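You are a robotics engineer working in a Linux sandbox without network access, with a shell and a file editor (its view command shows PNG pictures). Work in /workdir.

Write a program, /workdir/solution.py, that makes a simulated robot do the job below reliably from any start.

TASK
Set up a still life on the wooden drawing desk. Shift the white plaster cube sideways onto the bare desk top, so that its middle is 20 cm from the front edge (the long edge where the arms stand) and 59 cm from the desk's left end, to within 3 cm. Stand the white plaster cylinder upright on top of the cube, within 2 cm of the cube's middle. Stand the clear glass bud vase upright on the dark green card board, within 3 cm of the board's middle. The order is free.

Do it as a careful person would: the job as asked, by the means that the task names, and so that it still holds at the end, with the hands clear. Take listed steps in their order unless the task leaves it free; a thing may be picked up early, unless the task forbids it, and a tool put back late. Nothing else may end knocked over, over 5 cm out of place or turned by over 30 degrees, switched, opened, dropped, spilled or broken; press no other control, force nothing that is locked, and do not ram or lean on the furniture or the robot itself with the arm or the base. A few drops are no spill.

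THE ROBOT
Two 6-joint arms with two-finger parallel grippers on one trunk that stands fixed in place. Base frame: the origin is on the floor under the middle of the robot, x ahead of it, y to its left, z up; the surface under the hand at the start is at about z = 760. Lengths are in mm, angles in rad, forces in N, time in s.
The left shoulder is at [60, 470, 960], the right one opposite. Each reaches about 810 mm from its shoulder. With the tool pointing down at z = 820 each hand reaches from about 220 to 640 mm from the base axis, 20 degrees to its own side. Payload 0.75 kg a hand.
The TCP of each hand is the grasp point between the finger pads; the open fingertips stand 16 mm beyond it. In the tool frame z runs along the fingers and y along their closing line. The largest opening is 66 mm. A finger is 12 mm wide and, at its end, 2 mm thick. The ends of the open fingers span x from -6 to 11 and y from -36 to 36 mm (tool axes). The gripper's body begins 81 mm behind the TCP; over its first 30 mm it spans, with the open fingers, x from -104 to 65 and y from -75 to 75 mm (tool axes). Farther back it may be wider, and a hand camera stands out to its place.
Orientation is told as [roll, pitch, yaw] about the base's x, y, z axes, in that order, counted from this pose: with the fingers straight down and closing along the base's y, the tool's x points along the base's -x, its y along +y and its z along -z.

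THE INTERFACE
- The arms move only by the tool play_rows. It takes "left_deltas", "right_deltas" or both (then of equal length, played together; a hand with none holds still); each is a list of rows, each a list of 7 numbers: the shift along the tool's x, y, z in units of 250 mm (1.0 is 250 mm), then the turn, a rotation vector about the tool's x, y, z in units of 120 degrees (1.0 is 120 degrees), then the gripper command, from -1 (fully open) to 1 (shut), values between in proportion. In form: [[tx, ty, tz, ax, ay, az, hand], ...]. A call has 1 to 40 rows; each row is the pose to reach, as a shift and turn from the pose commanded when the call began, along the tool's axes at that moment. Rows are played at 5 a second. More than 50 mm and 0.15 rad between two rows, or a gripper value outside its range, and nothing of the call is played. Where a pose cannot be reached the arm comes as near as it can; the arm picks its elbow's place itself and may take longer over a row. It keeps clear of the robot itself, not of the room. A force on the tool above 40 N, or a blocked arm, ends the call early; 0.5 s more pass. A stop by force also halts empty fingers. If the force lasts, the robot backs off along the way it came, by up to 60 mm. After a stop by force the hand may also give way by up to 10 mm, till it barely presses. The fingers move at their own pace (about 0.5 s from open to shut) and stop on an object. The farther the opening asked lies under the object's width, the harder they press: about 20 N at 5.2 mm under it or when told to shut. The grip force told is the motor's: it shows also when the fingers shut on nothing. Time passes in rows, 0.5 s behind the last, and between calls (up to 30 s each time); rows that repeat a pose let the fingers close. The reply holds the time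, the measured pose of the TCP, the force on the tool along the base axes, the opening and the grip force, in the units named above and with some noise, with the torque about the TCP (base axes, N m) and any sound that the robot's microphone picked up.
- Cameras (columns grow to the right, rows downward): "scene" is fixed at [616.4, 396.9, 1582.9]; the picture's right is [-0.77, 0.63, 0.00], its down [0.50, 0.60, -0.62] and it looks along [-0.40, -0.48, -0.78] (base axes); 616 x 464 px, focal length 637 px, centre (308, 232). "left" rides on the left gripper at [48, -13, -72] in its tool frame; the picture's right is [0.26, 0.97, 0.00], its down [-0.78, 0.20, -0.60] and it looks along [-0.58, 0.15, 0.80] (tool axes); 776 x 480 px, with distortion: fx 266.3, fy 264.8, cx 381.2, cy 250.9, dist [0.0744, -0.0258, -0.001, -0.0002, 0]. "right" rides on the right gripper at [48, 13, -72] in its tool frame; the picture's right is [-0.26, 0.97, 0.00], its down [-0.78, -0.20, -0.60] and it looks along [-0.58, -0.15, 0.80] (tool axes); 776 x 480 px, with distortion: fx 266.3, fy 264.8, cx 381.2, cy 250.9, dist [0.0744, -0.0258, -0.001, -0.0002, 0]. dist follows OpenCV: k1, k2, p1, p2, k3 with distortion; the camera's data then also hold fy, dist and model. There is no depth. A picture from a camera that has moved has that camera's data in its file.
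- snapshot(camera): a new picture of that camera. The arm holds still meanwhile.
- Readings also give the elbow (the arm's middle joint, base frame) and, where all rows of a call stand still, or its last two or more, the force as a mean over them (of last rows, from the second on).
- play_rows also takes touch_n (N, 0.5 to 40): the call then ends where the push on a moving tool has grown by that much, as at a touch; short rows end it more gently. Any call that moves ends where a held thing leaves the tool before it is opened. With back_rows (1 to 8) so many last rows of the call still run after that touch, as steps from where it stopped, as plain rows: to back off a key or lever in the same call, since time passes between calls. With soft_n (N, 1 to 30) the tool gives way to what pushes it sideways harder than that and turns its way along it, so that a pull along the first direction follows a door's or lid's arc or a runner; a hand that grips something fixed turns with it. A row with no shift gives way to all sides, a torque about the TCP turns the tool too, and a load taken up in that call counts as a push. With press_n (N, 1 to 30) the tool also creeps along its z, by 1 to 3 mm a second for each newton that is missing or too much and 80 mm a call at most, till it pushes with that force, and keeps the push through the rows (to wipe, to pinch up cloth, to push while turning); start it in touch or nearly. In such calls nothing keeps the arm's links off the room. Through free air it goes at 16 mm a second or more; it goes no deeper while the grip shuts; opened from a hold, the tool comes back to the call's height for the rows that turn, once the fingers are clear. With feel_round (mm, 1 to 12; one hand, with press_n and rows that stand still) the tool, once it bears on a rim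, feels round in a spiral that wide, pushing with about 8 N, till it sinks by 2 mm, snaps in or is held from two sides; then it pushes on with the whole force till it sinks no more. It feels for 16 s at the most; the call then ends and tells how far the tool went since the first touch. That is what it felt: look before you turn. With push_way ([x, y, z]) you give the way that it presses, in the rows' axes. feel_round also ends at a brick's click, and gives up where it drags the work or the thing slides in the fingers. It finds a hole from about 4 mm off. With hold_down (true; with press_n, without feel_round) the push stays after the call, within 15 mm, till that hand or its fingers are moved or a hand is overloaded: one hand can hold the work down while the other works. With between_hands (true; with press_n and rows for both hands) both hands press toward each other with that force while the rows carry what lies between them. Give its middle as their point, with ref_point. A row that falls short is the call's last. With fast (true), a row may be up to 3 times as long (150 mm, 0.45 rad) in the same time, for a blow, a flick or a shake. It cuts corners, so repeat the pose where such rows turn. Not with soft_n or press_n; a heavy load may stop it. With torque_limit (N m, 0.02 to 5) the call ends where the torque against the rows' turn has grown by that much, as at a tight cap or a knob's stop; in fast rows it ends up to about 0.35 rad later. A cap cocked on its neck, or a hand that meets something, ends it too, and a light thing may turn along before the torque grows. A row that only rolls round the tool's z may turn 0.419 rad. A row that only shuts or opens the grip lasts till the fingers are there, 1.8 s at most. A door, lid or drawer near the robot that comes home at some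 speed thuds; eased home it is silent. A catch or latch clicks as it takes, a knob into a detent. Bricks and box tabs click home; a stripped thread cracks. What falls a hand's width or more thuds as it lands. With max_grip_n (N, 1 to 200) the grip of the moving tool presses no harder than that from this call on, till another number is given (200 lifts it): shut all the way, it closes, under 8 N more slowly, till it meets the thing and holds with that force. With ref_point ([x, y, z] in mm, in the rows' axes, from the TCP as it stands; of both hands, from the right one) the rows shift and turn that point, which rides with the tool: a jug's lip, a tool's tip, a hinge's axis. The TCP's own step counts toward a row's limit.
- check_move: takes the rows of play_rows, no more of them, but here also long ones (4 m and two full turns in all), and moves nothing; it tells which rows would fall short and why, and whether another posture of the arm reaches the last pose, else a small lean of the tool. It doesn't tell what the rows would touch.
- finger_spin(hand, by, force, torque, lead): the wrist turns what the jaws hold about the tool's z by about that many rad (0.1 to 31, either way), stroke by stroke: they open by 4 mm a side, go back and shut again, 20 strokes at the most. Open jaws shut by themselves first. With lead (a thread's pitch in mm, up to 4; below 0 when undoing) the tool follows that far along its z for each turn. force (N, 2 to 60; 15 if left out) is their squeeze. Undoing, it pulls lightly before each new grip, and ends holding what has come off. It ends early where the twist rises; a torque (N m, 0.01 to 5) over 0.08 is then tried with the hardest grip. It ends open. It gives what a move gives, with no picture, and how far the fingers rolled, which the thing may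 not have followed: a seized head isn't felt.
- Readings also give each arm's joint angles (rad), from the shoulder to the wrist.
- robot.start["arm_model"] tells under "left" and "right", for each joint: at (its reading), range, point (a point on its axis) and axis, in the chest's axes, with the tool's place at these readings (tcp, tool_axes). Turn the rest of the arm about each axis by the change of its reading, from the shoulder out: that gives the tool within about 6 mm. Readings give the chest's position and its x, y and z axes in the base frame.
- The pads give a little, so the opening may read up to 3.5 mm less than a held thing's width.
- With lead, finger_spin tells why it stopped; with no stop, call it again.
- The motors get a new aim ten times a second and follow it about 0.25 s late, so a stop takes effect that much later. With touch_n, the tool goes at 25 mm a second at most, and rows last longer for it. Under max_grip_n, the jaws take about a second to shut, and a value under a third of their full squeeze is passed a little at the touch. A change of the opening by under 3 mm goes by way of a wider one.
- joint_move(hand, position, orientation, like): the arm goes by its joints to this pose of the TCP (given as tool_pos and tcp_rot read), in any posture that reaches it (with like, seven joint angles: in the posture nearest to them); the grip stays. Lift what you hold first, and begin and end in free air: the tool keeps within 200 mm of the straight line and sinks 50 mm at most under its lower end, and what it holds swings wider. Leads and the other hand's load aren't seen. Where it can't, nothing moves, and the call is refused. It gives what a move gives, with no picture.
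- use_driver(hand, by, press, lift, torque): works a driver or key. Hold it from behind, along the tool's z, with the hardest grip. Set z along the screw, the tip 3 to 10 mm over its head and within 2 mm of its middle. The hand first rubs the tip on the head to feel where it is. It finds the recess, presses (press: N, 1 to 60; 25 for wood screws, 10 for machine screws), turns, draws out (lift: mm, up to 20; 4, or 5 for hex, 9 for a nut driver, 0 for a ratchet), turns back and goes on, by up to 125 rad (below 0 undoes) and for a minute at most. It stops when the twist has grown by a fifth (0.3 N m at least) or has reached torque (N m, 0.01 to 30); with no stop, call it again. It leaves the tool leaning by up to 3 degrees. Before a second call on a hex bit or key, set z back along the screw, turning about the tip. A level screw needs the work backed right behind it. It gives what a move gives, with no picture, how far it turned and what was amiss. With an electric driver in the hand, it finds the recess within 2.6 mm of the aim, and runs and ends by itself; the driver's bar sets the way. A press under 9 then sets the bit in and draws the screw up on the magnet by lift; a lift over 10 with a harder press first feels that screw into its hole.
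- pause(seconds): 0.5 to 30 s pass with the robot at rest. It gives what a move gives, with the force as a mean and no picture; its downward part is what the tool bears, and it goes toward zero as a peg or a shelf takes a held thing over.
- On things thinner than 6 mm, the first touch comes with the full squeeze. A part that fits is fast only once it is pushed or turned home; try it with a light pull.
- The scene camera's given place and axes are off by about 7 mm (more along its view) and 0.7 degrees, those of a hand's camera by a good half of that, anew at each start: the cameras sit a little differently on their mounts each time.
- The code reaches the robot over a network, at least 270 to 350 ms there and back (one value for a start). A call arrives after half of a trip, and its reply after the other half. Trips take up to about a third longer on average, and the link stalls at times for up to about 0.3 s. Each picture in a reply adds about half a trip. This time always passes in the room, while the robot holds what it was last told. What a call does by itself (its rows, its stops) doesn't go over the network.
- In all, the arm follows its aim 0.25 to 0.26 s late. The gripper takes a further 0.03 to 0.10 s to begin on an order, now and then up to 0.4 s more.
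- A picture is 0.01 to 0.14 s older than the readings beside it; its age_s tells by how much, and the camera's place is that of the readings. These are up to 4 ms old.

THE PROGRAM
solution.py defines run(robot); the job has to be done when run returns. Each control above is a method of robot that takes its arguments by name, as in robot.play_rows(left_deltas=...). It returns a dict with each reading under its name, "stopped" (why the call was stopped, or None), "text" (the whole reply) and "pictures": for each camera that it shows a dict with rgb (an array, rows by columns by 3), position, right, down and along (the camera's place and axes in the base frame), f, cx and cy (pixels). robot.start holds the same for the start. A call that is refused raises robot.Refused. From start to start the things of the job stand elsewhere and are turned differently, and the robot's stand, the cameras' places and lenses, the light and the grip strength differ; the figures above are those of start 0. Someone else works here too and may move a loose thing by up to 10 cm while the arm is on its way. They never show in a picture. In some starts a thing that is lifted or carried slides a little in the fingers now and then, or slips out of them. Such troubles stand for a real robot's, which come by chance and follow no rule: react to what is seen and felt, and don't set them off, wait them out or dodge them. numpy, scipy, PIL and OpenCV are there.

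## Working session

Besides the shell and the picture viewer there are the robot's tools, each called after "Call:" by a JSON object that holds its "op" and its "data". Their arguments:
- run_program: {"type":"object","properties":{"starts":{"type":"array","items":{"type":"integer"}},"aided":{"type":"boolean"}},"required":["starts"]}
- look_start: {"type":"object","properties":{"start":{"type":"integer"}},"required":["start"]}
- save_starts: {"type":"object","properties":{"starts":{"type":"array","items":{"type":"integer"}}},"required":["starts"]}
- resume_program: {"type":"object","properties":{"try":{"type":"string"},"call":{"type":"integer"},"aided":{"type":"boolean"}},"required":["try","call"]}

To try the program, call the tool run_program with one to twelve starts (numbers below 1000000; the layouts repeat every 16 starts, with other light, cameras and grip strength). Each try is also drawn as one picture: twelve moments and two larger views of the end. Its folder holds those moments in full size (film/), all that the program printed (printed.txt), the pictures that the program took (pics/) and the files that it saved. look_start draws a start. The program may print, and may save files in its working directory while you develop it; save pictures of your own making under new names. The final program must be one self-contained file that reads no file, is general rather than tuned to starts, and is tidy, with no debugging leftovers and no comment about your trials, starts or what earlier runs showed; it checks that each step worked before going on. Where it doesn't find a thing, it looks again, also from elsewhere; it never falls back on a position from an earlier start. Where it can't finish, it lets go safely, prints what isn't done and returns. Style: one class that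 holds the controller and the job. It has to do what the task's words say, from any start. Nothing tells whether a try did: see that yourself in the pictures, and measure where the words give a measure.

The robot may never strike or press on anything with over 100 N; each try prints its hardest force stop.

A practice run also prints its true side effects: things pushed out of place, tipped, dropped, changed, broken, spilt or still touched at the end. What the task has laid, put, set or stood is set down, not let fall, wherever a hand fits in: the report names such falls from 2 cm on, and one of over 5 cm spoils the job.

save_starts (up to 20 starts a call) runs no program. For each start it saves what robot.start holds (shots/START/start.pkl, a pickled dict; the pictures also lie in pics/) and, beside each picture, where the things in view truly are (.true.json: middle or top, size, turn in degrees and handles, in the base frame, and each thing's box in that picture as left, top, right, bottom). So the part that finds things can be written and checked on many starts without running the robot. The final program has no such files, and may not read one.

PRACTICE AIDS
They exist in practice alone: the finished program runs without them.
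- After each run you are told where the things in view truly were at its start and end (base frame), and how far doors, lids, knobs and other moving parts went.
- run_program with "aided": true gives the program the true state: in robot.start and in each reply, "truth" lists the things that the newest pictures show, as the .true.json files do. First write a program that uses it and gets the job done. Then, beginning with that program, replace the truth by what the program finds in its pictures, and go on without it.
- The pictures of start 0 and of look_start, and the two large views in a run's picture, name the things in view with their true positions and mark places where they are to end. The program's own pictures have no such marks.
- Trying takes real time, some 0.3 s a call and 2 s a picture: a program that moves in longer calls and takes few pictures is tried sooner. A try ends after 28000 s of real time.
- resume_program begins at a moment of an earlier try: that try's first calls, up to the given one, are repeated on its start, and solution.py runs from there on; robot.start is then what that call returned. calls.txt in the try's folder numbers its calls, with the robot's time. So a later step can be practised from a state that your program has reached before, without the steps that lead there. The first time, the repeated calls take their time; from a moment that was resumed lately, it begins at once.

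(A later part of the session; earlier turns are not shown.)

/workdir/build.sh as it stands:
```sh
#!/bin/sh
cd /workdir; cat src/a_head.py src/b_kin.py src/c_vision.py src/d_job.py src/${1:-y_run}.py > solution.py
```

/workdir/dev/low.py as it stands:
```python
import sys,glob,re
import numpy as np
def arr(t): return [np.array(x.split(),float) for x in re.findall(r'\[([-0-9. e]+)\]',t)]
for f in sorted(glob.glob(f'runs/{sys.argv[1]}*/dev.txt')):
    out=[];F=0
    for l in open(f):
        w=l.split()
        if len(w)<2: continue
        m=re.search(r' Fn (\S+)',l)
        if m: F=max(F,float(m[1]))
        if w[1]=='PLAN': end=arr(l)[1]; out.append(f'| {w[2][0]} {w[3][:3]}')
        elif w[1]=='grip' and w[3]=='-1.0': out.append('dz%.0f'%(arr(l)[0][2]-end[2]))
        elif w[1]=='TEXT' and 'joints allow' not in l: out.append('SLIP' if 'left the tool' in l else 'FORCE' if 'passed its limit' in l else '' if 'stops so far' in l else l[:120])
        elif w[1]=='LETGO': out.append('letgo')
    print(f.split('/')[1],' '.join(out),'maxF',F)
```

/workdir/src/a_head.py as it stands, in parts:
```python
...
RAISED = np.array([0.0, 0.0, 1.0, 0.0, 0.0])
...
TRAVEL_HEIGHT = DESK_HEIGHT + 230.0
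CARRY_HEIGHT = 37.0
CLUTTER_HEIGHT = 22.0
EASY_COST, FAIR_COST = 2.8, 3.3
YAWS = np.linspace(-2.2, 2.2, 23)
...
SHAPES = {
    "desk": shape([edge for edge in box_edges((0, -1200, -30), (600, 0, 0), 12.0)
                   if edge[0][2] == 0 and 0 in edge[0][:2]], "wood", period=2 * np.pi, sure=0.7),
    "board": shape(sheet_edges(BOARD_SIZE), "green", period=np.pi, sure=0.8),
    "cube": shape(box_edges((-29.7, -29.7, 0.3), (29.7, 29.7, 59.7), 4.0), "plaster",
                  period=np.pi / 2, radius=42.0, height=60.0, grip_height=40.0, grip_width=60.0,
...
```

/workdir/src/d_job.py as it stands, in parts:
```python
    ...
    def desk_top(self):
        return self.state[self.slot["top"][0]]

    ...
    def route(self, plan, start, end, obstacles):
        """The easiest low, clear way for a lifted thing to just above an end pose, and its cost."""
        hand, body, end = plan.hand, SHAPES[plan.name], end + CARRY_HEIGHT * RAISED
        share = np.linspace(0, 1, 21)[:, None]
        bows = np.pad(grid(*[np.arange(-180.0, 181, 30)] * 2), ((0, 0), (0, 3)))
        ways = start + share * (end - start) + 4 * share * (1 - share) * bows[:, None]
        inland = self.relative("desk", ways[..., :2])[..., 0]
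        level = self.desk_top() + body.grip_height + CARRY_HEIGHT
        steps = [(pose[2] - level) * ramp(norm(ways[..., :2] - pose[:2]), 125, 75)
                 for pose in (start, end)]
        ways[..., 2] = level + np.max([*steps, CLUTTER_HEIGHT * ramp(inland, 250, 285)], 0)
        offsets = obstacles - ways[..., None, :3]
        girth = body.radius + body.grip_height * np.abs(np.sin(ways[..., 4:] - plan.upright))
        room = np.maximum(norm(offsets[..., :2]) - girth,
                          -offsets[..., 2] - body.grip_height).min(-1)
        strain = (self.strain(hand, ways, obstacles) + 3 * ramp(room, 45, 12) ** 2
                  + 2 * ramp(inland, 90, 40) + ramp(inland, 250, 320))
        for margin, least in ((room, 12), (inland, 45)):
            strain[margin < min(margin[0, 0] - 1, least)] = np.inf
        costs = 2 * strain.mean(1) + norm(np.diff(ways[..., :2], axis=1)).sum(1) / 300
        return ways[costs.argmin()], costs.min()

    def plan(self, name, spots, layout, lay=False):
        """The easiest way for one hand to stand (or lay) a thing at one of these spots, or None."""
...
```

```bash
cd /workdir && python3 - <<'E'
def sub(f,a,b):
    t=open(f).read(); assert t.count(a)==1,(f,a,t.count(a)); open(f,'w').write(t.replace(a,b))
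A,B,C,D=('src/a_head.py','src/b_kin.py','src/c_vision.py','src/d_job.py')
sub(A,'CARRY_HEIGHT = 37.0\n','CARRY_HEIGHT = 37.0\nSTACKING_HEIGHT = 48.0\n')
sub(D,'''        hand, body, end = plan.hand, SHAPES[plan.name], end + CARRY_HEIGHT * RAISED
''','''        hand, body = plan.hand, SHAPES[plan.name]
        level = self.desk_top() + body.grip_height + CARRY_HEIGHT
        end = end + (STACKING_HEIGHT if end[2] > level else CARRY_HEIGHT) * RAISED
''')
sub(D,'''        level = self.desk_top() + body.grip_height + CARRY_HEIGHT
        steps =''','''        steps =''')
E
./build.sh z_dev && sh dev/pl.sh 2>&1 | tail -16 | grep -o "[lr] cylinder[^;]*" | tr '\n' ';'
```

```text
l cylinder t0.61 ->470.,-20. 1.50 0.21 0.1s;l cylinder t0.61 ->470.,-20. 1.23 0.21 9.0s;l cylinder t0.44 ->420.,30. 0.71 0.29 5.2s;l cylinder t0.44 ->420.,30. 0.62 0.31 13.2s;l cylinder t0.44 ->420.,30. 0.64 0.37 11.2s;r cylinder t0.61 ->470.,-20. 1.03 0.33 6.9s;l cylinder t0.44 ->420.,30. 0.76 0.30 0.1s;l cylinder t0.52 ->420.,-20. 1.53 0.28 0.2s;l cylinder t0.52 ->420.,-20. 0.74 0.29 0.2s;l cylinder t0.61 ->470.,-20. 1.24 0.21 0.1s;l cylinder t0.52 ->470.,30. 0.89 0.29 9.4s;l cylinder t0.52 ->420.,30. 0.86 0.29 9.2s;l cylinder t0.52 ->420.,-20. 0.99 0.29 0.1s;r cylinder t0.44 ->420.,-20. 0.73 0.38 8.4s;l cylinder t0.61 ->470.,-20. 1.28 0.22 7.7s;l cylinder t0.35 ->420.,80. 0.60 0.41 0.1s;
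```

Call:
{"op": "run_program", "data": {"starts": [35,40,41,42,43,44,45,46,47,48,49,50]}}

```text
start 35: the program ran to its end; ended at 308 s after 131 calls; force stops 0; side effects: none; picture: runs/016_start35/film.png
truly, at the start (base frame, mm): plaster cube middle [430.0, -110.0, 792.0], turned -90.0 degrees; desk front strip top [355.0, -65.0, 760.0], turned -90.0 degrees; plaster cylinder middle [403.0, 168.0, 810.0], turned 144.0 degrees; bud vase middle [508.0, 98.0, 835.0], turned -99.0 degrees; mount board middle [430.0, -110.0, 761.0], turned -90.0 degrees; push pin middle [538.0, -161.0, 773.0], turned -90.0 degrees; push pin middle [538.0, -29.0, 773.0], turned -90.0 degrees; pencil study sheet middle [635.0, -95.0, 760.0], its own corners [[530.0, -21.0, 760.0], [530.0, -169.0, 760.0], [740.0, -169.0, 760.0], [740.0, -21.0, 760.0]], 100% lying open; push pin middle [555.0, 203.0, 773.0], turned -90.0 degrees; spare sheet middle [660.0, -335.0, 760.0], its own corners [[509.0, -234.0, 760.0], [514.0, -444.0, 760.0], [811.0, -436.0, 760.0], [806.0, -226.0, 760.0]], 100% lying open; eraser middle [600.0, 45.0, 766.0], turned -20.0 degrees; push pin middle [732.0, -161.0, 773.0], turned -90.0 degrees; pen drawer middle [426.0, 240.0, 665.0], slid to 0.0 (shut 0.0, open 300.0); push pin middle [732.0, -29.0, 773.0], turned -90.0 degrees; ruler middle [660.0, -475.0, 761.0], turned -2.0 degrees
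truly, at the end (base frame, mm): plaster cube middle [421.0, 34.0, 790.0], turned -91.0 degrees; desk front strip top [355.0, -65.0, 760.0], turned -90.0 degrees; plaster cylinder middle [423.0, 32.0, 870.0], turned 144.0 degrees; bud vase middle [432.0, -107.0, 837.0], turned -74.0 degrees; mount board middle [430.0, -110.0, 761.0], turned -90.0 degrees; block magnet middle [563.0, 436.0, 763.0], turned -66.0 degrees; push pin middle [555.0, 203.0, 773.0], turned -90.0 degrees; pen drawer middle [426.0, 240.0, 665.0], slid to 0.0 (shut 0.0, open 300.0); wing nut middle [580.0, 567.0, 816.0], turned -90.0 degrees; push pin middle [538.0, -161.0, 773.0], turned -90.0 degrees; washer middle [580.0, 567.0, 804.0], turned -90.0 degrees; washer middle [580.0, 567.0, 802.0], turned -90.0 degrees; hex lock nut middle [580.0, 567.0, 797.0], turned -90.0 degrees; mount board middle [550.0, -585.0, 761.0], turned -87.0 degrees
truly, parts that move: pen drawer slides from 0 (shut) to 300 (open) mm: 0 at the start, 0 to 0 on the way, 0 at the end; tool drawer slides from 0 (shut) to 300 (open) mm: 0 at the start, 0 to 0 on the way, 0 at the end
The still life is set up.

start 40: the program ran to its end; ended at 248 s after 113 calls; force stops 0; side effects: none; picture: runs/016_start40/film.png
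truly, at the start (base frame, mm): plaster cube middle [430.0, -160.0, 792.0], turned -90.0 degrees; desk front strip top [355.0, -115.0, 760.0], turned -90.0 degrees; plaster cylinder middle [411.0, 111.0, 810.0], turned -96.0 degrees; bud vase middle [513.0, 2.0, 835.0], turned 151.0 degrees; mount board middle [430.0, -160.0, 761.0], turned -90.0 degrees; push pin middle [555.0, 153.0, 773.0], turned -90.0 degrees; push pin middle [538.0, -79.0, 773.0], turned -90.0 degrees; eraser middle [600.0, -5.0, 766.0], turned -20.0 degrees; push pin middle [538.0, -211.0, 773.0], turned -90.0 degrees; block magnet middle [563.0, 386.0, 763.0], turned -66.0 degrees
truly, at the end (base frame, mm): plaster cube middle [422.0, -18.0, 790.0], turned -90.0 degrees; desk front strip top [355.0, -115.0, 760.0], turned -90.0 degrees; plaster cylinder middle [424.0, -21.0, 870.0], turned -60.0 degrees; bud vase middle [428.0, -160.0, 837.0], turned 175.0 degrees; mount board middle [430.0, -160.0, 761.0], turned -90.0 degrees; push pin middle [538.0, -211.0, 773.0], turned -90.0 degrees; block magnet middle [563.0, 386.0, 763.0], turned -66.0 degrees; wing nut middle [580.0, 517.0, 816.0], turned -90.0 degrees; washer middle [580.0, 517.0, 804.0], turned -90.0 degrees; washer middle [580.0, 517.0, 802.0], turned -90.0 degrees; hex lock nut middle [580.0, 517.0, 797.0], turned -90.0 degrees; push pin middle [555.0, 153.0, 773.0], turned -90.0 degrees; spare sheet middle [660.0, -385.0, 760.0], its own corners [[509.0, -284.0, 760.0], [514.0, -494.0, 760.0], [811.0, -486.0, 760.0], [806.0, -276.0, 760.0]], 100% lying open; mount board middle [550.0, -635.0, 761.0], turned -87.0 degrees; push pin middle [538.0, -79.0, 773.0], turned -90.0 degrees
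Trouble: the cylinder is not seen where it was.
The still life is set up.

start 41: the program ran to its end; ended at 316 s after 141 calls; force stops 0; side effects: none; picture: runs/016_start41/film.png
truly, at the start (base frame, mm): plaster cube middle [480.0, -160.0, 792.0], turned -90.0 degrees; desk front strip top [405.0, -115.0, 760.0], turned -90.0 degrees; plaster cylinder middle [505.0, 174.0, 810.0], turned 96.0 degrees; bud vase middle [454.0, 80.0, 835.0], turned -36.0 degrees; mount board middle [480.0, -160.0, 761.0], turned -90.0 degrees; push pin middle [605.0, 154.0, 773.0], turned -90.0 degrees; push pin middle [588.0, -79.0, 773.0], turned -90.0 degrees; push pin middle [588.0, -211.0, 773.0], turned -90.0 degrees; eraser middle [650.0, -5.0, 766.0], turned -20.0 degrees
truly, at the end (base frame, mm): plaster cube middle [474.0, -17.0, 790.0], turned -92.0 degrees; desk front strip top [405.0, -115.0, 760.0], turned -90.0 degrees; plaster cylinder middle [477.0, -20.0, 870.0], turned 108.0 degrees; bud vase middle [480.0, -158.0, 837.0], turned -35.0 degrees; mount board middle [480.0, -160.0, 761.0], turned -90.0 degrees; tool drawer middle [475.0, -420.0, 665.0], slid to 0.0 (shut 0.0, open 300.0); push pin middle [588.0, -211.0, 773.0], turned -90.0 degrees; block magnet middle [613.0, 386.0, 763.0], turned -66.0 degrees; wing nut middle [630.0, 517.0, 816.0], turned -90.0 degrees; washer middle [630.0, 517.0, 804.0], turned -90.0 degrees; washer middle [630.0, 517.0, 802.0], turned -90.0 degrees; hex lock nut middle [630.0, 517.0, 797.0], turned -90.0 degrees; pen drawer middle [475.0, 190.0, 665.0], slid to 0.0 (shut 0.0, open 300.0)
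truly, parts that move: tool drawer slides from 0 (shut) to 300 (open) mm: 0 at the start, 0 to 0 on the way, 0 at the end; pen drawer slides from 0 (shut) to 300 (open) mm: 0 at the start, 0 to 0 on the way, 0 at the end
The still life is set up.

start 42: the program ran to its end; ended at 306 s after 141 calls; force stops 0; side effects: none; picture: runs/016_start42/film.png
truly, at the start (base frame, mm): plaster cube middle [480.0, -110.0, 792.0], turned -90.0 degrees; desk front strip top [405.0, -65.0, 760.0], turned -90.0 degrees; plaster cylinder middle [359.0, 129.0, 810.0], turned 62.0 degrees; bud vase middle [494.0, 193.0, 835.0], turned 145.0 degrees; mount board middle [480.0, -110.0, 761.0], turned -90.0 degrees; push pin middle [605.0, 203.0, 773.0], turned -90.0 degrees; push pin middle [588.0, -29.0, 773.0], turned -90.0 degrees; pen drawer middle [476.0, 240.0, 665.0], slid to 0.0 (shut 0.0, open 300.0); push pin middle [588.0, -161.0, 773.0], turned -90.0 degrees; eraser middle [650.0, 45.0, 766.0], turned -20.0 degrees
truly, at the end (base frame, mm): plaster cube middle [473.0, 33.0, 790.0], turned -101.0 degrees; desk front strip top [405.0, -65.0, 760.0], turned -90.0 degrees; plaster cylinder middle [472.0, 32.0, 870.0], turned 39.0 degrees; bud vase middle [480.0, -112.0, 837.0], turned 145.0 degrees; mount board middle [480.0, -110.0, 761.0], turned -90.0 degrees; tool drawer middle [475.0, -370.0, 665.0], slid to 0.0 (shut 0.0, open 300.0); block magnet middle [613.0, 436.0, 763.0], turned -66.0 degrees; pen drawer middle [476.0, 240.0, 665.0], slid to 0.0 (shut 0.0, open 300.0); push pin middle [605.0, 203.0, 773.0], turned -90.0 degrees; push pin middle [588.0, -161.0, 773.0], turned -90.0 degrees; wing nut middle [630.0, 567.0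, 816.0], turned -90.0 degrees; washer middle [630.0, 567.0, 804.0], turned -90.0 degrees; washer middle [630.0, 567.0, 802.0], turned -90.0 degrees; hex lock nut middle [630.0, 567.0, 797.0], turned -90.0 degrees
truly, parts that move: pen drawer slides from 0 (shut) to 300 (open) mm: 0 at the start, 0 to 0 on the way, 0 at the end; tool drawer slides from 0 (shut) to 300 (open) mm: 0 at the start, 0 to 0 on the way, 0 at the end
The still life is set up.

start 43: the program ran to its end; ended at 318 s after 134 calls; force stops 0; side effects: none; picture: runs/016_start43/film.png
truly, at the start (base frame, mm): plaster cube middle [430.0, -110.0, 792.0], turned -90.0 degrees; desk front strip top [355.0, -65.0, 760.0], turned -90.0 degrees; plaster cylinder middle [312.0, 140.0, 810.0], turned -86.0 degrees; bud vase middle [474.0, 121.0, 835.0], turned -29.0 degrees; mount board middle [430.0, -110.0, 761.0], turned -90.0 degrees; push pin middle [538.0, -161.0, 773.0], turned -90.0 degrees; push pin middle [538.0, -29.0, 773.0], turned -90.0 degrees; push pin middle [555.0, 204.0, 773.0], turned -90.0 degrees; pencil study sheet middle [635.0, -95.0, 760.0], its own corners [[530.0, -21.0, 760.0], [530.0, -169.0, 760.0], [740.0, -169.0, 760.0], [740.0, -21.0, 760.0]], 100% lying open
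truly, at the end (base frame, mm): plaster cube middle [424.0, 30.0, 790.0], turned -90.0 degrees; desk front strip top [355.0, -65.0, 760.0], turned -90.0 degrees; plaster cylinder middle [424.0, 30.0, 870.0], turned -85.0 degrees; bud vase middle [427.0, -111.0, 837.0], turned 38.0 degrees; mount board middle [430.0, -110.0, 761.0], turned -90.0 degrees; block magnet middle [563.0, 436.0, 763.0], turned -66.0 degrees; push pin middle [555.0, 204.0, 773.0], turned -90.0 degrees; wing nut middle [580.0, 567.0, 816.0], turned -90.0 degrees; washer middle [580.0, 567.0, 804.0], turned -90.0 degrees; washer middle [580.0, 567.0, 802.0], turned -90.0 degrees; hex lock nut middle [580.0, 567.0, 797.0], turned -90.0 degrees; push pin middle [538.0, -161.0, 773.0], turned -90.0 degrees; mount board middle [550.0, -585.0, 761.0], turned -87.0 degrees
truly, parts that move: pen drawer slides from 0 (shut) to 300 (open) mm: 0 at the start, 0 to 0 on the way, 0 at the end; desk lamp switch turns from -22 (shut) to 22 (open) degrees: -22 at the start, -22 to -22 on the way, -22 at the end; tool drawer slides from 0 (shut) to 300 (open) mm: 0 at the start, 0 to 0 on the way, 0 at the end
The still life is set up.

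start 44: the program ran to its end; ended at 293 s after 137 calls; force stops 0; side effects: none; picture: runs/016_start44/film.png
truly, at the start (base frame, mm): plaster cube middle [430.0, -160.0, 792.0], turned -90.0 degrees; desk front strip top [355.0, -115.0, 760.0], turned -90.0 degrees; plaster cylinder middle [395.0, 194.0, 810.0], turned -27.0 degrees; bud vase middle [427.0, 93.0, 835.0], turned 52.0 degrees; mount board middle [430.0, -160.0, 761.0], turned -90.0 degrees; push pin middle [538.0, -211.0, 773.0], turned -90.0 degrees; push pin middle [538.0, -79.0, 773.0], turned -90.0 degrees; eraser middle [600.0, -5.0, 766.0], turned -20.0 degrees; pencil study sheet middle [635.0, -145.0, 760.0], its own corners [[530.0, -71.0, 760.0], [530.0, -219.0, 760.0], [740.0, -219.0, 760.0], [740.0, -71.0, 760.0]], 100% lying open; push pin middle [555.0, 153.0, 773.0], turned -90.0 degrees; pen drawer middle [426.0, 190.0, 665.0], slid to 0.0 (shut 0.0, open 300.0)
truly, at the end (base frame, mm): plaster cube middle [424.0, -17.0, 790.0], turned -91.0 degrees; desk front strip top [355.0, -115.0, 760.0], turned -90.0 degrees; plaster cylinder middle [426.0, -19.0, 870.0], turned -15.0 degrees; bud vase middle [431.0, -161.0, 837.0], turned 53.0 degrees; mount board middle [430.0, -160.0, 761.0], turned -90.0 degrees; push pin middle [538.0, -211.0, 773.0], turned -90.0 degrees; block magnet middle [563.0, 386.0, 763.0], turned -66.0 degrees; wing nut middle [580.0, 517.0, 816.0], turned -90.0 degrees; washer middle [580.0, 517.0, 804.0], turned -90.0 degrees; washer middle [580.0, 517.0, 802.0], turned -90.0 degrees; hex lock nut middle [580.0, 517.0, 797.0], turned -90.0 degrees; push pin middle [555.0, 153.0, 773.0], turned -90.0 degrees; spare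 sheet middle [660.0, -385.0, 760.0], its own corners [[509.0, -284.0, 760.0], [514.0, -494.0, 760.0], [811.0, -486.0, 760.0], [806.0, -276.0, 760.0]], 100% lying open; push pin middle [538.0, -79.0, 773.0], turned -90.0 degrees
truly, parts that move: pen drawer slides from 0 (shut) to 300 (open) mm: 0 at the start, 0 to 0 on the way, 0 at the end
The still life is set up.

start 45: the program ran to its end; ended at 312 s after 133 calls; force stops 0; side effects: none; picture: runs/016_start45/film.png
truly, at the start (base frame, mm): plaster cube middle [430.0, -160.0, 792.0], turned -90.0 degrees; desk front strip top [355.0, -115.0, 760.0], turned -90.0 degrees; plaster cylinder middle [323.0, 17.0, 810.0], turned 60.0 degrees; bud vase middle [422.0, 97.0, 835.0], turned -99.0 degrees; mount board middle [430.0, -160.0, 761.0], turned -90.0 degrees; push pin middle [538.0, -79.0, 773.0], turned -90.0 degrees; push pin middle [555.0, 154.0, 773.0], turned -90.0 degrees; eraser middle [600.0, -5.0, 766.0], turned -20.0 degrees; push pin middle [538.0, -211.0, 773.0], turned -90.0 degrees; pencil study sheet middle [635.0, -145.0, 760.0], its own corners [[530.0, -71.0, 760.0], [530.0, -219.0, 760.0], [740.0, -219.0, 760.0], [740.0, -71.0, 760.0]], 100% lying open
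truly, at the end (base frame, mm): plaster cube middle [423.0, -19.0, 790.0], turned -66.0 degrees; desk front strip top [355.0, -115.0, 760.0], turned -90.0 degrees; plaster cylinder middle [423.0, -17.0, 870.0], turned 82.0 degrees; bud vase middle [427.0, -161.0, 837.0], turned -100.0 degrees; mount board middle [430.0, -160.0, 761.0], turned -90.0 degrees; block magnet middle [563.0, 386.0, 763.0], turned -66.0 degrees; wing nut middle [580.0, 517.0, 816.0], turned -90.0 degrees; push pin middle [538.0, -211.0, 773.0], turned -90.0 degrees; washer middle [580.0, 517.0, 804.0], turned -90.0 degrees; washer middle [580.0, 517.0, 802.0], turned -90.0 degrees; hex lock nut middle [580.0, 517.0, 797.0], turned -90.0 degrees; push pin middle [555.0, 154.0, 773.0], turned -90.0 degrees
truly, parts that move: tool drawer slides from 0 (shut) to 300 (open) mm: 0 at the start, 0 to 0 on the way, 0 at the end; pen drawer slides from 0 (shut) to 300 (open) mm: 0 at the start, 0 to 0 on the way, 0 at the end
The still life is set up.

start 46: the program ran to its end; ended at 301 s after 133 calls; force stops 0; side effects: none; picture: runs/016_start46/film.png
truly, at the start (base frame, mm): plaster cube middle [480.0, -160.0, 792.0], turned -90.0 degrees; desk front strip top [405.0, -115.0, 760.0], turned -90.0 degrees; plaster cylinder middle [404.0, 125.0, 810.0], turned 92.0 degrees; bud vase middle [500.0, 176.0, 835.0], turned -175.0 degrees; mount board middle [480.0, -160.0, 761.0], turned -90.0 degrees; push pin middle [588.0, -211.0, 773.0], turned -90.0 degrees; push pin middle [605.0, 154.0, 773.0], turned -90.0 degrees; push pin middle [588.0, -79.0, 773.0], turned -90.0 degrees; eraser middle [650.0, -5.0, 766.0], turned -20.0 degrees; pencil study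 sheet middle [685.0, -145.0, 760.0], its own corners [[580.0, -71.0, 760.0], [580.0, -219.0, 760.0], [790.0, -219.0, 760.0], [790.0, -71.0, 760.0]], 100% lying open
truly, at the end (base frame, mm): plaster cube middle [473.0, -17.0, 790.0], turned -92.0 degrees; desk front strip top [405.0, -115.0, 760.0], turned -90.0 degrees; plaster cylinder middle [474.0, -20.0, 870.0], turned 46.0 degrees; bud vase middle [478.0, -162.0, 837.0], turned -178.0 degrees; mount board middle [480.0, -160.0, 761.0], turned -90.0 degrees; block magnet middle [613.0, 386.0, 763.0], turned -66.0 degrees; tool drawer middle [475.0, -420.0, 665.0], slid to 0.0 (shut 0.0, open 300.0); wing nut middle [630.0, 517.0, 816.0], turned -90.0 degrees; push pin middle [588.0, -211.0, 773.0], turned -90.0 degrees; washer middle [630.0, 517.0, 804.0], turned -90.0 degrees; washer middle [630.0, 517.0, 802.0], turned -90.0 degrees; hex lock nut middle [630.0, 517.0, 797.0], turned -90.0 degrees; pen drawer middle [475.0, 190.0, 665.0], slid to 0.0 (shut 0.0, open 300.0); push pin middle [605.0, 154.0, 773.0], turned -90.0 degrees
truly, parts that move: tool drawer slides from 0 (shut) to 300 (open) mm: 0 at the start, 0 to 0 on the way, 0 at the end; pen drawer slides from 0 (shut) to 300 (open) mm: 0 at the start, 0 to 0 on the way, 0 at the end
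The still life is set up.

start 47: the program ran to its end; ended at 231 s after 105 calls; force stops 0; side effects: none; picture: runs/016_start47/film.png
truly, at the start (base frame, mm): plaster cube middle [430.0, -60.0, 792.0], turned -90.0 degrees; desk front strip top [355.0, -15.0, 760.0], turned -90.0 degrees; plaster cylinder middle [311.0, 182.0, 810.0], turned -29.0 degrees; bud vase middle [458.0, 196.0, 835.0], turned 164.0 degrees; mount board middle [430.0, -60.0, 761.0], turned -90.0 degrees; push pin middle [538.0, -111.0, 773.0], turned -90.0 degrees; push pin middle [538.0, 21.0, 773.0], turned -90.0 degrees; push pin middle [555.0, 253.0, 773.0], turned -90.0 degrees; pencil study sheet middle [635.0, -45.0, 760.0], its own corners [[530.0, 29.0, 760.0], [530.0, -119.0, 760.0], [740.0, -119.0, 760.0], [740.0, 29.0, 760.0]], 100% lying open; eraser middle [600.0, 95.0, 766.0], turned -20.0 degrees; spare sheet middle [660.0, -285.0, 760.0], its own corners [[509.0, -184.0, 760.0], [514.0, -394.0, 760.0], [811.0, -386.0, 760.0], [806.0, -176.0, 760.0]], 100% lying open
truly, at the end (base frame, mm): plaster cube middle [423.0, 80.0, 790.0], turned -99.0 degrees; desk front strip top [355.0, -15.0, 760.0], turned -90.0 degrees; plaster cylinder middle [424.0, 79.0, 870.0], turned -28.0 degrees; bud vase middle [430.0, -60.0, 837.0], turned 175.0 degrees; mount board middle [430.0, -60.0, 761.0], turned -90.0 degrees; push pin middle [555.0, 253.0, 773.0], turned -90.0 degrees; mount board middle [550.0, -535.0, 761.0], turned -87.0 degrees; block magnet middle [563.0, 486.0, 763.0], turned -66.0 degrees; push pin middle [538.0, -111.0, 773.0], turned -90.0 degrees; wing nut middle [580.0, 617.0, 816.0], turned -90.0 degrees; washer middle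 [580.0, 617.0, 804.0], turned -90.0 degrees; washer middle [580.0, 617.0, 802.0], turned -90.0 degrees; hex lock nut middle [580.0, 617.0, 797.0], turned -90.0 degrees; ruler middle [660.0, -425.0, 761.0], turned -2.0 degrees
The still life is set up.

start 48: the program ran to its end; ended at 341 s after 154 calls; force stops 0; side effects: none; picture: runs/016_start48/film.png
truly, at the start (base frame, mm): plaster cube middle [480.0, -160.0, 792.0], turned -90.0 degrees; desk front strip top [405.0, -115.0, 760.0], turned -90.0 degrees; plaster cylinder middle [350.0, 184.0, 810.0], turned -174.0 degrees; bud vase middle [478.0, 113.0, 835.0], turned 112.0 degrees; mount board middle [480.0, -160.0, 761.0], turned -90.0 degrees; push pin middle [588.0, -79.0, 773.0], turned -90.0 degrees; pen drawer middle [476.0, 190.0, 665.0], slid to 0.0 (shut 0.0, open 300.0); eraser middle [650.0, -5.0, 766.0], turned -20.0 degrees; push pin middle [588.0, -211.0, 773.0], turned -90.0 degrees
truly, at the end (base frame, mm): plaster cube middle [470.0, -20.0, 790.0], turned -93.0 degrees; desk front strip top [405.0, -115.0, 760.0], turned -90.0 degrees; plaster cylinder middle [471.0, -23.0, 870.0], turned -136.0 degrees; bud vase middle [480.0, -160.0, 837.0], turned 111.0 degrees; mount board middle [480.0, -160.0, 761.0], turned -90.0 degrees; tool drawer middle [475.0, -420.0, 665.0], slid to 0.0 (shut 0.0, open 300.0); push pin middle [588.0, -211.0, 773.0], turned -90.0 degrees; block magnet middle [613.0, 386.0, 763.0], turned -66.0 degrees; wing nut middle [630.0, 517.0, 816.0], turned -90.0 degrees; washer middle [630.0, 517.0, 804.0], turned -90.0 degrees; washer middle [630.0, 517.0, 802.0], turned -90.0 degrees; hex lock nut middle [630.0, 517.0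, 797.0], turned -90.0 degrees; pen drawer middle [476.0, 190.0, 665.0], slid to 0.0 (shut 0.0, open 300.0)
truly, parts that move: pen drawer slides from 0 (shut) to 300 (open) mm: 0 at the start, 0 to 0 on the way, 0 at the end; tool drawer slides from 0 (shut) to 300 (open) mm: 0 at the start, 0 to 0 on the way, 0 at the end
Trouble: a thing is not where it was.
Trouble: the left arm was stopped: stopped in row 21 (left hand): the held thing left the tool; the commanded pose is now the measured one.
The still life is set up.

start 49: the program ran to its end; ended at 285 s after 131 calls; force stops 0; side effects: none; picture: runs/016_start49/film.png
truly, at the start (base frame, mm): plaster cube middle [480.0, -160.0, 792.0], turned -90.0 degrees; desk front strip top [405.0, -115.0, 760.0], turned -90.0 degrees; plaster cylinder middle [384.0, 106.0, 810.0], turned 166.0 degrees; bud vase middle [525.0, 202.0, 835.0], turned -16.0 degrees; mount board middle [480.0, -160.0, 761.0], turned -90.0 degrees; push pin middle [605.0, 153.0, 773.0], turned -90.0 degrees; push pin middle [588.0, -211.0, 773.0], turned -90.0 degrees; pen drawer middle [476.0, 190.0, 665.0], slid to 0.0 (shut 0.0, open 300.0); push pin middle [588.0, -79.0, 773.0], turned -90.0 degrees
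truly, at the end (base frame, mm): plaster cube middle [471.0, -19.0, 790.0], turned -90.0 degrees; desk front strip top [405.0, -115.0, 760.0], turned -90.0 degrees; plaster cylinder middle [471.0, -20.0, 870.0], turned -159.0 degrees; bud vase middle [479.0, -163.0, 837.0], turned -15.0 degrees; mount board middle [480.0, -160.0, 761.0], turned -90.0 degrees; block magnet middle [613.0, 386.0, 763.0], turned -66.0 degrees; tool drawer middle [475.0, -420.0, 665.0], slid to 0.0 (shut 0.0, open 300.0); push pin middle [588.0, -211.0, 773.0], turned -90.0 degrees; wing nut middle [630.0, 517.0, 816.0], turned -90.0 degrees; washer middle [630.0, 517.0, 804.0], turned -90.0 degrees; washer middle [630.0, 517.0, 802.0], turned -90.0 degrees; hex lock nut middle [630.0, 517.0, 797.0], turned -90.0 degrees; pen drawer middle [476.0, 190.0, 665.0], slid to 0.0 (shut 0.0, open 300.0); push pin middle [605.0, 153.0, 773.0], turned -90.0 degrees
truly, parts that move: pen drawer slides from 0 (shut) to 300 (open) mm: 0 at the start, 0 to 0 on the way, 0 at the end; tool drawer slides from 0 (shut) to 300 (open) mm: 0 at the start, 0 to 0 on the way, 0 at the end
The still life is set up.

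start 50: the program ran to its end; ended at 305 s after 129 calls; force stops 0; side effects: none; picture: runs/016_start50/film.png
truly, at the start (base frame, mm): plaster cube middle [430.0, -110.0, 792.0], turned -90.0 degrees; desk front strip top [355.0, -65.0, 760.0], turned -90.0 degrees; plaster cylinder middle [329.0, 142.0, 810.0], turned -12.0 degrees; bud vase middle [543.0, 133.0, 835.0], turned 112.0 degrees; mount board middle [430.0, -110.0, 761.0], turned -90.0 degrees; push pin middle [555.0, 203.0, 773.0], turned -90.0 degrees; push pin middle [538.0, -29.0, 773.0], turned -90.0 degrees; eraser middle [600.0, 45.0, 766.0], turned -20.0 degrees; push pin middle [538.0, -161.0, 773.0], turned -90.0 degrees; pencil study sheet middle [635.0, -95.0, 760.0], its own corners [[530.0, -21.0, 760.0], [530.0, -169.0, 760.0], [740.0, -169.0, 760.0], [740.0, -21.0, 760.0]], 100% lying open
truly, at the end (base frame, mm): plaster cube middle [422.0, 29.0, 790.0], turned -92.0 degrees; desk front strip top [355.0, -65.0, 760.0], turned -90.0 degrees; plaster cylinder middle [423.0, 27.0, 870.0], turned -17.0 degrees; bud vase middle [432.0, -114.0, 837.0], turned 120.0 degrees; mount board middle [430.0, -110.0, 761.0], turned -90.0 degrees; block magnet middle [563.0, 436.0, 763.0], turned -66.0 degrees; push pin middle [555.0, 203.0, 773.0], turned -90.0 degrees; wing nut middle [580.0, 567.0, 816.0], turned -90.0 degrees; washer middle [580.0, 567.0, 804.0], turned -90.0 degrees; push pin middle [538.0, -161.0, 773.0], turned -90.0 degrees; washer middle [580.0, 567.0, 802.0], turned -90.0 degrees; hex lock nut middle [580.0, 567.0, 797.0], turned -90.0 degrees; mount board middle [550.0, -585.0, 761.0], turned -87.0 degrees; spare sheet middle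 [660.0, -335.0, 760.0], its own corners [[509.0, -234.0, 760.0], [514.0, -444.0, 760.0], [811.0, -436.0, 760.0], [806.0, -226.0, 760.0]], 100% lying open
truly, parts that move: desk lamp switch turns from -22 (shut) to 22 (open) degrees: -22 at the start, -22 to -22 on the way, -22 at the end; tool drawer slides from 0 (shut) to 300 (open) mm: 0 at the start, 0 to 0 on the way, 0 at the end
The still life is set up.
```

```bash
cd /workdir && python3 dev/low.py 016 | cut -c1-200; for s in 40 48; do echo "== $s"; grep -E "PLAN|LETGO|TEXT|(cylinder|cube|vase) DISC (lying)? ?ok" runs/016_start$s/dev.txt | cut -c1-170; done
```

```text
016_start35 | r cub dz0 | l cyl dz-12 | l vas dz12 | r vas dz28 maxF 24.0
016_start40 | r cub dz-5 | r vas dz-12 | l cyl | l cyl dz-3 maxF 26.0
016_start41 | r cub dz-7 | l vas dz-7 | r vas dz-12 | l cyl dz2 maxF 26.0
016_start42 | r cub dz-6 | l cyl dz-1 | l vas dz-4 | r vas dz-10 maxF 26.0
016_start43 | r cub dz-8 | l cyl dz-0 | l vas dz-2 | r vas dz-7 maxF 27.0
016_start44 | r cub dz-9 | l vas dz-12 | r vas dz-6 | l cyl dz-1 maxF 24.0
016_start45 | r cub dz-0 | r cyl dz-5 | l vas dz-9 | r vas dz-13 maxF 26.0
016_start46 | r cub dz-1 | l cyl dz1 | l vas dz-12 | r vas dz-13 maxF 26.0
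016_start47 | r cub dz-2 | l vas dz-0 | l cyl dz-5 maxF 28.0
016_start48 | r cub dz-1 | l vas dz7 | r vas dz-9 | l cyl | l cyl SLIP letgo dz36 | l cyl dz0 maxF 29.0
016_start49 | r cub dz-0 | l cyl dz-7 | l vas dz-6 | r vas dz1 maxF 27.0
016_start50 | r cub dz2 | l cyl dz1 | l vas 238 TEXT ["left hand out of reach, approached as far as the arm can: row 1 (row 1: the arm can't take that pose from thi dz18 dz18 | r vas dz12 maxF 26.0
== 40
16     5 cylinder DISC  ok s0.89 v1.00 [411.94 116.78   0.  ] [411.94 116.78   0.  ]
37     7 vase DISC  ok s1.00 v0.89 [515.63  10.83   0.  ] [515.63  10.83   0.  ]
46     8 cube DISC  ok s1.00 v0.64 [ 435.62 -153.73    0.01] [ 435.62 -153.73    0.01]
58 PLAN right cube [ 426.25 -156.23  800.84   -0.01    0.52] [417.63 -15.98 798.84  -0.01   0.52] mid [ 391.94 -116.1   837.84   -0.01    0.52] cost 1.35
111 PLAN right vase [508.33   3.35 877.07   1.     0.7 ] [ 424.95 -157.81  879.07    1.4     0.7 ] mid [ 466.64 -197.23  916.07    1.2     0.7 ] cost 2.44
168 PLAN left cylinder [406.14 112.51 827.26  -1.6    0.52] [416.14 -16.44 887.26  -1.2    0.52] mid [411.14  18.03 935.26  -1.4    0.52] cost 0.70
180     23 cylinder DISC  ok s0.86 v0.98 [463.48 177.51   0.  ] [463.48 177.51   0.  ]
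180 PLAN left cylinder [463.48 177.51 827.6   -1.4    0.52] [415.51 -16.63 887.6   -1.2    0.52] mid [439.49 110.44 864.6   -1.3    0.52] cost 0.88
== 48
27     6 cylinder DISC  ok s0.92 v1.00 [351.66 180.47   0.  ] [351.66 180.47   0.  ]
27     6 vase DISC  ok s1.00 v1.00 [478.19 106.4    0.  ] [478.19 106.4    0.  ]
45     8 cube DISC  ok s0.99 v1.00 [ 478.21 -164.4    -0.01] [ 478.21 -164.4    -0.01]
58 PLAN right cube [ 479.62 -162.33  802.23    1.55    0.52] [470.94 -23.78 800.23   1.55   0.52] mid [ 475.28 -123.05  839.23    1.55    0.52] cost 0.74
110     14 vase DISC  ok s0.84 v1.00 [483.29 114.92   0.  ] [483.09 112.8    0.  ]
110 PLAN left vase [483.09 112.8  878.49  -0.4    0.35] [371.9   20.33 878.49  -0.4    0.35] mid [397.49  66.57 915.49  -0.4    0.35] cost 0.57
170 PLAN right vase [371.07  19.18 878.13   1.     0.44] [ 484.58 -158.67  880.13    1.      0.44] mid [ 397.83 -129.75  916.48    1.      0.44] cost 0.96
226 PLAN left cylinder [355.16 184.74 828.27  -1.6    0.61] [475.09 -19.41 888.27  -1.     0.61] mid [445.13  82.67 891.71  -1.3    0.61] cost 1.58
238 PLAN left cylinder [317.63 136.2  828.    -1.6    0.61] [475.19 -19.3  888.    -1.     0.61] mid [456.41  88.45 887.19  -1.3    0.61] cost 1.95
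263 TEXT ['stopped in row 21 (left hand): the held thing left the tool; the commanded pose is now the measured one']
263 LETGO
270     28 cylinder DISC  ok s0.95 v0.62 [480.61  59.56   0.  ] [480.61  59.56   0.  ]
270 PLAN left cylinder [480.61  59.56 827.97  -1.6    0.61] [474.29 -19.75 887.97  -1.     0.61] mid [447.45  19.91 935.97  -1.3    0.61] cost 1.26
```

View /workdir/runs/016_start48/film.png

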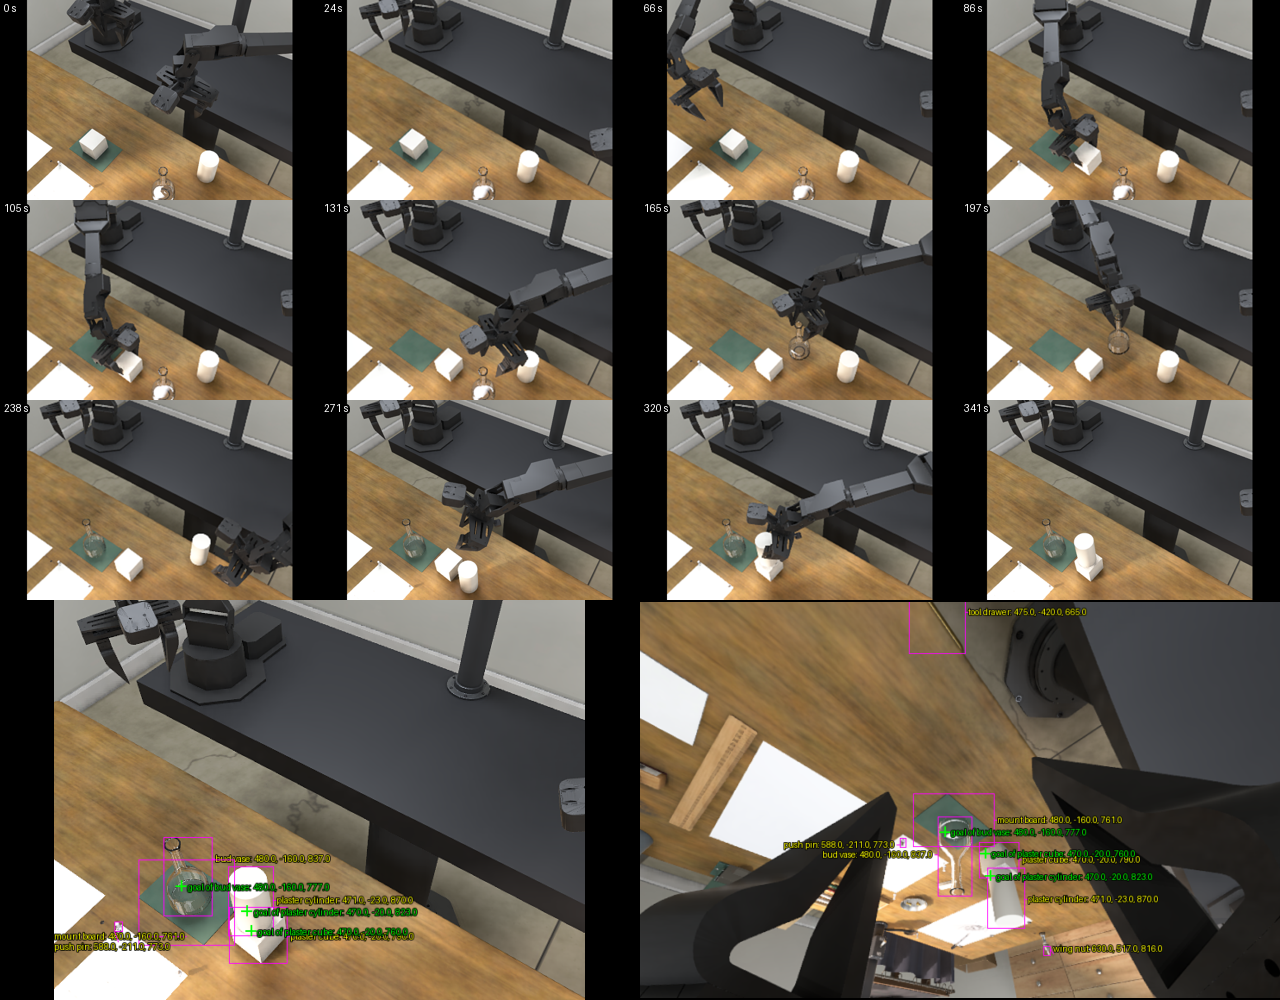

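```bash
cd /workdir && for s in 016_start35 016_start50; do echo "== $s"; awk '/PLAN.*vase/{f=1} /PLAN.*cylinder/{f=0} f' runs/$s/dev.txt | grep -E "PLAN|lower|grip|carry|release" | sed -E 's/ q \[.*//' | cut -c1-130; done; echo; awk '/PLAN.*cube/{f=1} /PLAN.*cylinder/{f=0} f' runs/015_start35/dev.txt | grep -E "PLAN|lower|grip|carry|release" | sed -E 's/ q \[.*//' | cut -c1-130
```

```text
== 016_start35
194 PLAN left vase [514.11  92.93 877.13  -1.6    0.61] [318.53 -81.52 877.13  -1.     0.61] mid [356.32 155.7  914.13  -1.3    0.
223 grip left 1.0 17.2 30.2 [513.63  93.74 877.25  -1.6    0.61]
226 carry l [514.11, 92.93, 914.13, -1.6, 0.61] miss [-1.4, 2.1, -10.5] Fz -10.9 Fn 11 w 17.2
228 carry l [514.11, 92.93, 936.13, -1.6, 0.61] miss [1.8, 0.1, -0.4] Fz -9.9 Fn 11 w 17.2
234 carry l [318.53, -81.52, 914.13, -1.0, 0.61] miss [-1.8, 1.3, 4.1] Fz -0.9 Fn 18 w 20.3
236 lower l [318.53, -81.52, 913.18, -1.0, 0.61] miss [0.7, -0.9, 1.8] Fz -0.2 Fn 19 w 20.3
238 lower l [318.53, -81.52, 909.99, -1.0, 0.61] miss [-0.1, 1.2, -1.7] Fz 4.9 Fn 6 w 20.3
240 lower l [318.53, -81.52, 903.24, -1.0, 0.61] miss [1.7, 0.1, 1.5] Fz -0.5 Fn 21 w 20.3
241 lower l [318.53, -81.52, 899.7, -1.0, 0.61] miss [1.5, -1.0, 5.0] Fz 8.8 Fn 12 w 20.0
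243 lower l [318.53, -81.52, 899.73, -1.0, 0.61] miss [1.7, -1.0, 5.0] Fz 9.0 Fn 9 w 20.0
245 lower l [318.53, -81.52, 899.74, -1.0, 0.61] miss [1.7, -0.5, 5.0] Fz 11.1 Fn 12 w 20.0
247 grip left -1.0 66.1 0.1 [314.29 -78.73 889.45  -1.     0.58]
250 release l [296.5, -51.11, 939.65, -1.0, 0.58] miss [-0.4, -0.5, -1.7] Fz -3.3 Fn 20 w 66.1
252 PLAN right vase [322.36 -83.77 876.79   1.6    0.35] [ 432.45 -114.13  878.79    1.6     0.35] mid [377.41 -98.95 915.79   1.6
275 grip right 1.0 16.9 29.8 [323.25 -78.94 876.74   1.6    0.35]
277 carry r [322.36, -83.77, 913.79, 1.6, 0.35] miss [-0.5, -2.2, -2.7] Fz -11.2 Fn 11 w 16.9
279 carry r [322.36, -83.77, 914.23, 1.6, 0.35] miss [-0.1, -0.7, 0.9] Fz -8.9 Fn 10 w 16.9
282 carry r [432.45, -114.13, 915.79, 1.6, 0.35] miss [-0.7, 3.2, 1.0] Fz -3.2 Fn 21 w 20.0
285 lower r [431.48, -113.94, 911.78, 1.6, 0.35] miss [1.0, -2.1, -0.4] Fz 5.1 Fn 6 w 20.0
287 lower r [431.48, -113.94, 906.4, 1.6, 0.35] miss [0.7, 3.8, 3.1] Fz 10.2 Fn 15 w 20.0
289 lower r [431.48, -113.94, 904.54, 1.6, 0.35] miss [0.7, 1.6, 5.1] Fz 10.7 Fn 14 w 20.0
291 lower r [431.48, -113.94, 904.68, 1.6, 0.35] miss [-0.2, -0.1, 4.5] Fz 14.7 Fn 19 w 19.9
292 lower r [431.48, -113.94, 904.21, 1.6, 0.35] miss [0.5, 0.9, 3.8] Fz 14.4 Fn 15 w 19.8
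295 grip right -1.0 65.8 0.0 [ 431.63 -112.98  906.69    1.61    0.35]
298 release r [432.52, -133.81, 962.95, 1.61, 0.35] miss [0.0, -3.4, -12.7] Fz -9.4 Fn 9 w 65.7
== 016_start50
187 PLAN left vase [538.78 129.16 877.38  -0.4    0.44] [310.26  -6.17 877.38  -0.4    0.44] mid [364.52 151.49 914.38  -0.4    0.
214 grip left 1.0 17.0 33.0 [540.36 130.26 878.09  -0.41   0.44]
216 carry l [538.78, 129.16, 914.38, -0.4, 0.44] miss [-2.1, 1.1, -9.0] Fz -11.7 Fn 12 w 17.9
218 carry l [538.78, 129.16, 936.38, -0.4, 0.44] miss [-0.4, -0.7, 2.0] Fz -10.5 Fn 11 w 17.9
224 carry l [310.26, -6.17, 914.38, -0.4, 0.44] miss [2.3, 1.8, 0.8] Fz -2.1 Fn 18 w 17.9
225 lower l [310.26, -6.17, 910.2, -0.4, 0.44] miss [-1.1, -1.2, 0.4] Fz -1.0 Fn 17 w 17.9
227 lower l [310.26, -6.17, 905.62, -0.4, 0.44] miss [0.6, 0.6, -3.6] Fz 3.7 Fn 5 w 17.9
229 lower l [310.26, -6.17, 897.04, -0.4, 0.44] miss [0.2, 0.2, 2.4] Fz 3.9 Fn 4 w 17.9
230 lower l [310.26, -6.17, 894.44, -0.4, 0.44] miss [0.7, -0.1, 1.5] Fz 5.7 Fn 7 w 17.9
232 lower l [310.26, -6.17, 890.94, -0.4, 0.44] miss [2.5, -1.0, 4.7] Fz 9.6 Fn 12 w 17.9
234 lower l [310.26, -6.17, 890.62, -0.4, 0.44] miss [2.4, -0.8, 5.0] Fz 9.3 Fn 9 w 17.9
236 lower l [310.26, -6.17, 890.62, -0.4, 0.44] miss [1.7, -0.9, 4.9] Fz 15.4 Fn 17 w 17.9
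238 grip left -1.0 18.6 11.1 [312.14  -6.88 895.44  -0.4    0.44]
241 grip left -1.0 65.6 0.1 [312.44  -6.88 895.54  -0.4    0.44]
244 release l [288.91, 2.93, 949.85, -0.4, 0.44] miss [-8.5, 3.0, -13.3] Fz -7.5 Fn 8 w 65.6
246 PLAN right vase [309.52  -4.69 877.35   0.8    0.35] [ 422.9  -112.46  879.35    0.8     0.35] mid [336.21 -58.58 915.27   0.8
270 grip right 1.0 17.3 33.2 [310.3   -2.58 876.89   0.8    0.35]
272 carry r [309.52, -4.69, 914.35, 0.8, 0.35] miss [-2.3, -3.2, -5.5] Fz -11.3 Fn 11 w 17.3
274 carry r [309.52, -4.69, 914.35, 0.8, 0.35] miss [0.4, 0.8, 2.9] Fz -9.2 Fn 9 w 20.2
278 carry r [422.9, -112.46, 916.35, 0.8, 0.35] miss [-1.0, 1.8, -0.1] Fz -2.5 Fn 18 w 20.2
282 lower r [424.15, -112.18, 911.11, 0.8, 0.35] miss [-0.9, -0.5, -0.5] Fz 5.0 Fn 6 w 20.2
284 lower r [424.15, -112.18, 905.59, 0.8, 0.35] miss [0.7, 0.8, 2.6] Fz 6.4 Fn 7 w 20.2
285 lower r [424.15, -112.18, 903.17, 0.8, 0.35] miss [1.7, 1.0, 4.8] Fz 9.4 Fn 10 w 20.2
287 lower r [424.15, -112.18, 902.95, 0.8, 0.35] miss [2.2, 0.9, 4.9] Fz 10.0 Fn 10 w 20.2
289 lower r [424.15, -112.18, 902.83, 0.8, 0.35] miss [2.5, -0.1, 4.2] Fz 15.6 Fn 16 w 19.5
291 grip right -1.0 65.5 0.0 [ 420.92 -114.26  891.84    0.81    0.32]
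294 release r [407.81, -128.06, 948.75, 0.81, 0.32] miss [1.3, 0.1, 0.9] Fz -7.8 Fn 9 w 65.5

59 PLAN right cube [ 433.29 -114.94  801.99    1.56    0.7 ] [425.24  27.75 799.99   1.56   0.7 ] mid [429.27 -73.6  838.99   1.56
84 grip right 1.0 59.7 30.2 [ 436.18 -114.87  801.44    1.55    0.7 ]
87 carry r [433.29, -114.94, 838.99, 1.56, 0.7] miss [-4.3, -2.4, -6.3] Fz -10.7 Fn 16 w 59.7
88 carry r [433.29, -114.94, 838.99, 1.56, 0.7] miss [1.6, -0.8, 0.4] Fz -11.2 Fn 11 w 59.7
92 carry r [425.24, 27.75, 836.99, 1.56, 0.7] miss [0.9, -0.0, -0.2] Fz 0.7 Fn 23 w 59.7
96 lower r [426.27, 29.18, 831.54, 1.56, 0.7] miss [0.8, 1.0, 1.3] Fz 2.1 Fn 17 w 59.7
98 lower r [426.27, 29.18, 827.79, 1.56, 0.7] miss [1.3, -0.6, 2.3] Fz 5.6 Fn 7 w 59.7
100 lower r [426.27, 29.18, 825.06, 1.56, 0.7] miss [1.8, -0.2, 4.6] Fz 10.2 Fn 15 w 59.7
102 lower r [426.27, 29.18, 824.64, 1.56, 0.7] miss [1.1, 0.6, 5.6] Fz 10.4 Fn 18 w 59.7
103 lower r [426.27, 29.18, 825.23, 1.56, 0.7] miss [1.5, 1.3, 4.7] Fz 11.3 Fn 19 w 59.7
106 grip right -1.0 66.2 0.1 [427.58  30.47 830.07   1.55   0.71]
110 release r [426.79, -8.53, 875.66, 1.55, 0.71] miss [-5.0, -0.1, -16.5] Fz -6.9 Fn 21 w 66.2
```

```bash
cd /workdir && cat dev/pl.sh; ls dev; nproc; cat dev/pl.py 2>/dev/null | head -60
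```

```text
python3 dev/plan.py | grep -v '{' | tr -d '[]' | awk '{printf "%s %s t%s ->%s,%s", substr($1,1,1),$2,$7,$8,$9; for(i=NF-3;i<=NF;i+=1) if(i!=NF-2) printf " %s",$i; printf "; "} END{print ""}' | sed 's/r cube[^;]*;/\n/g'
a.py
base.py
disc.py
err.py
fing.py
force.py
fric.py
held.py
kin.py
low.py
ly.py
off.py
pl.sh
plan.py
rep.py
summ.py
vase.py
views.py
vis.py
2
```

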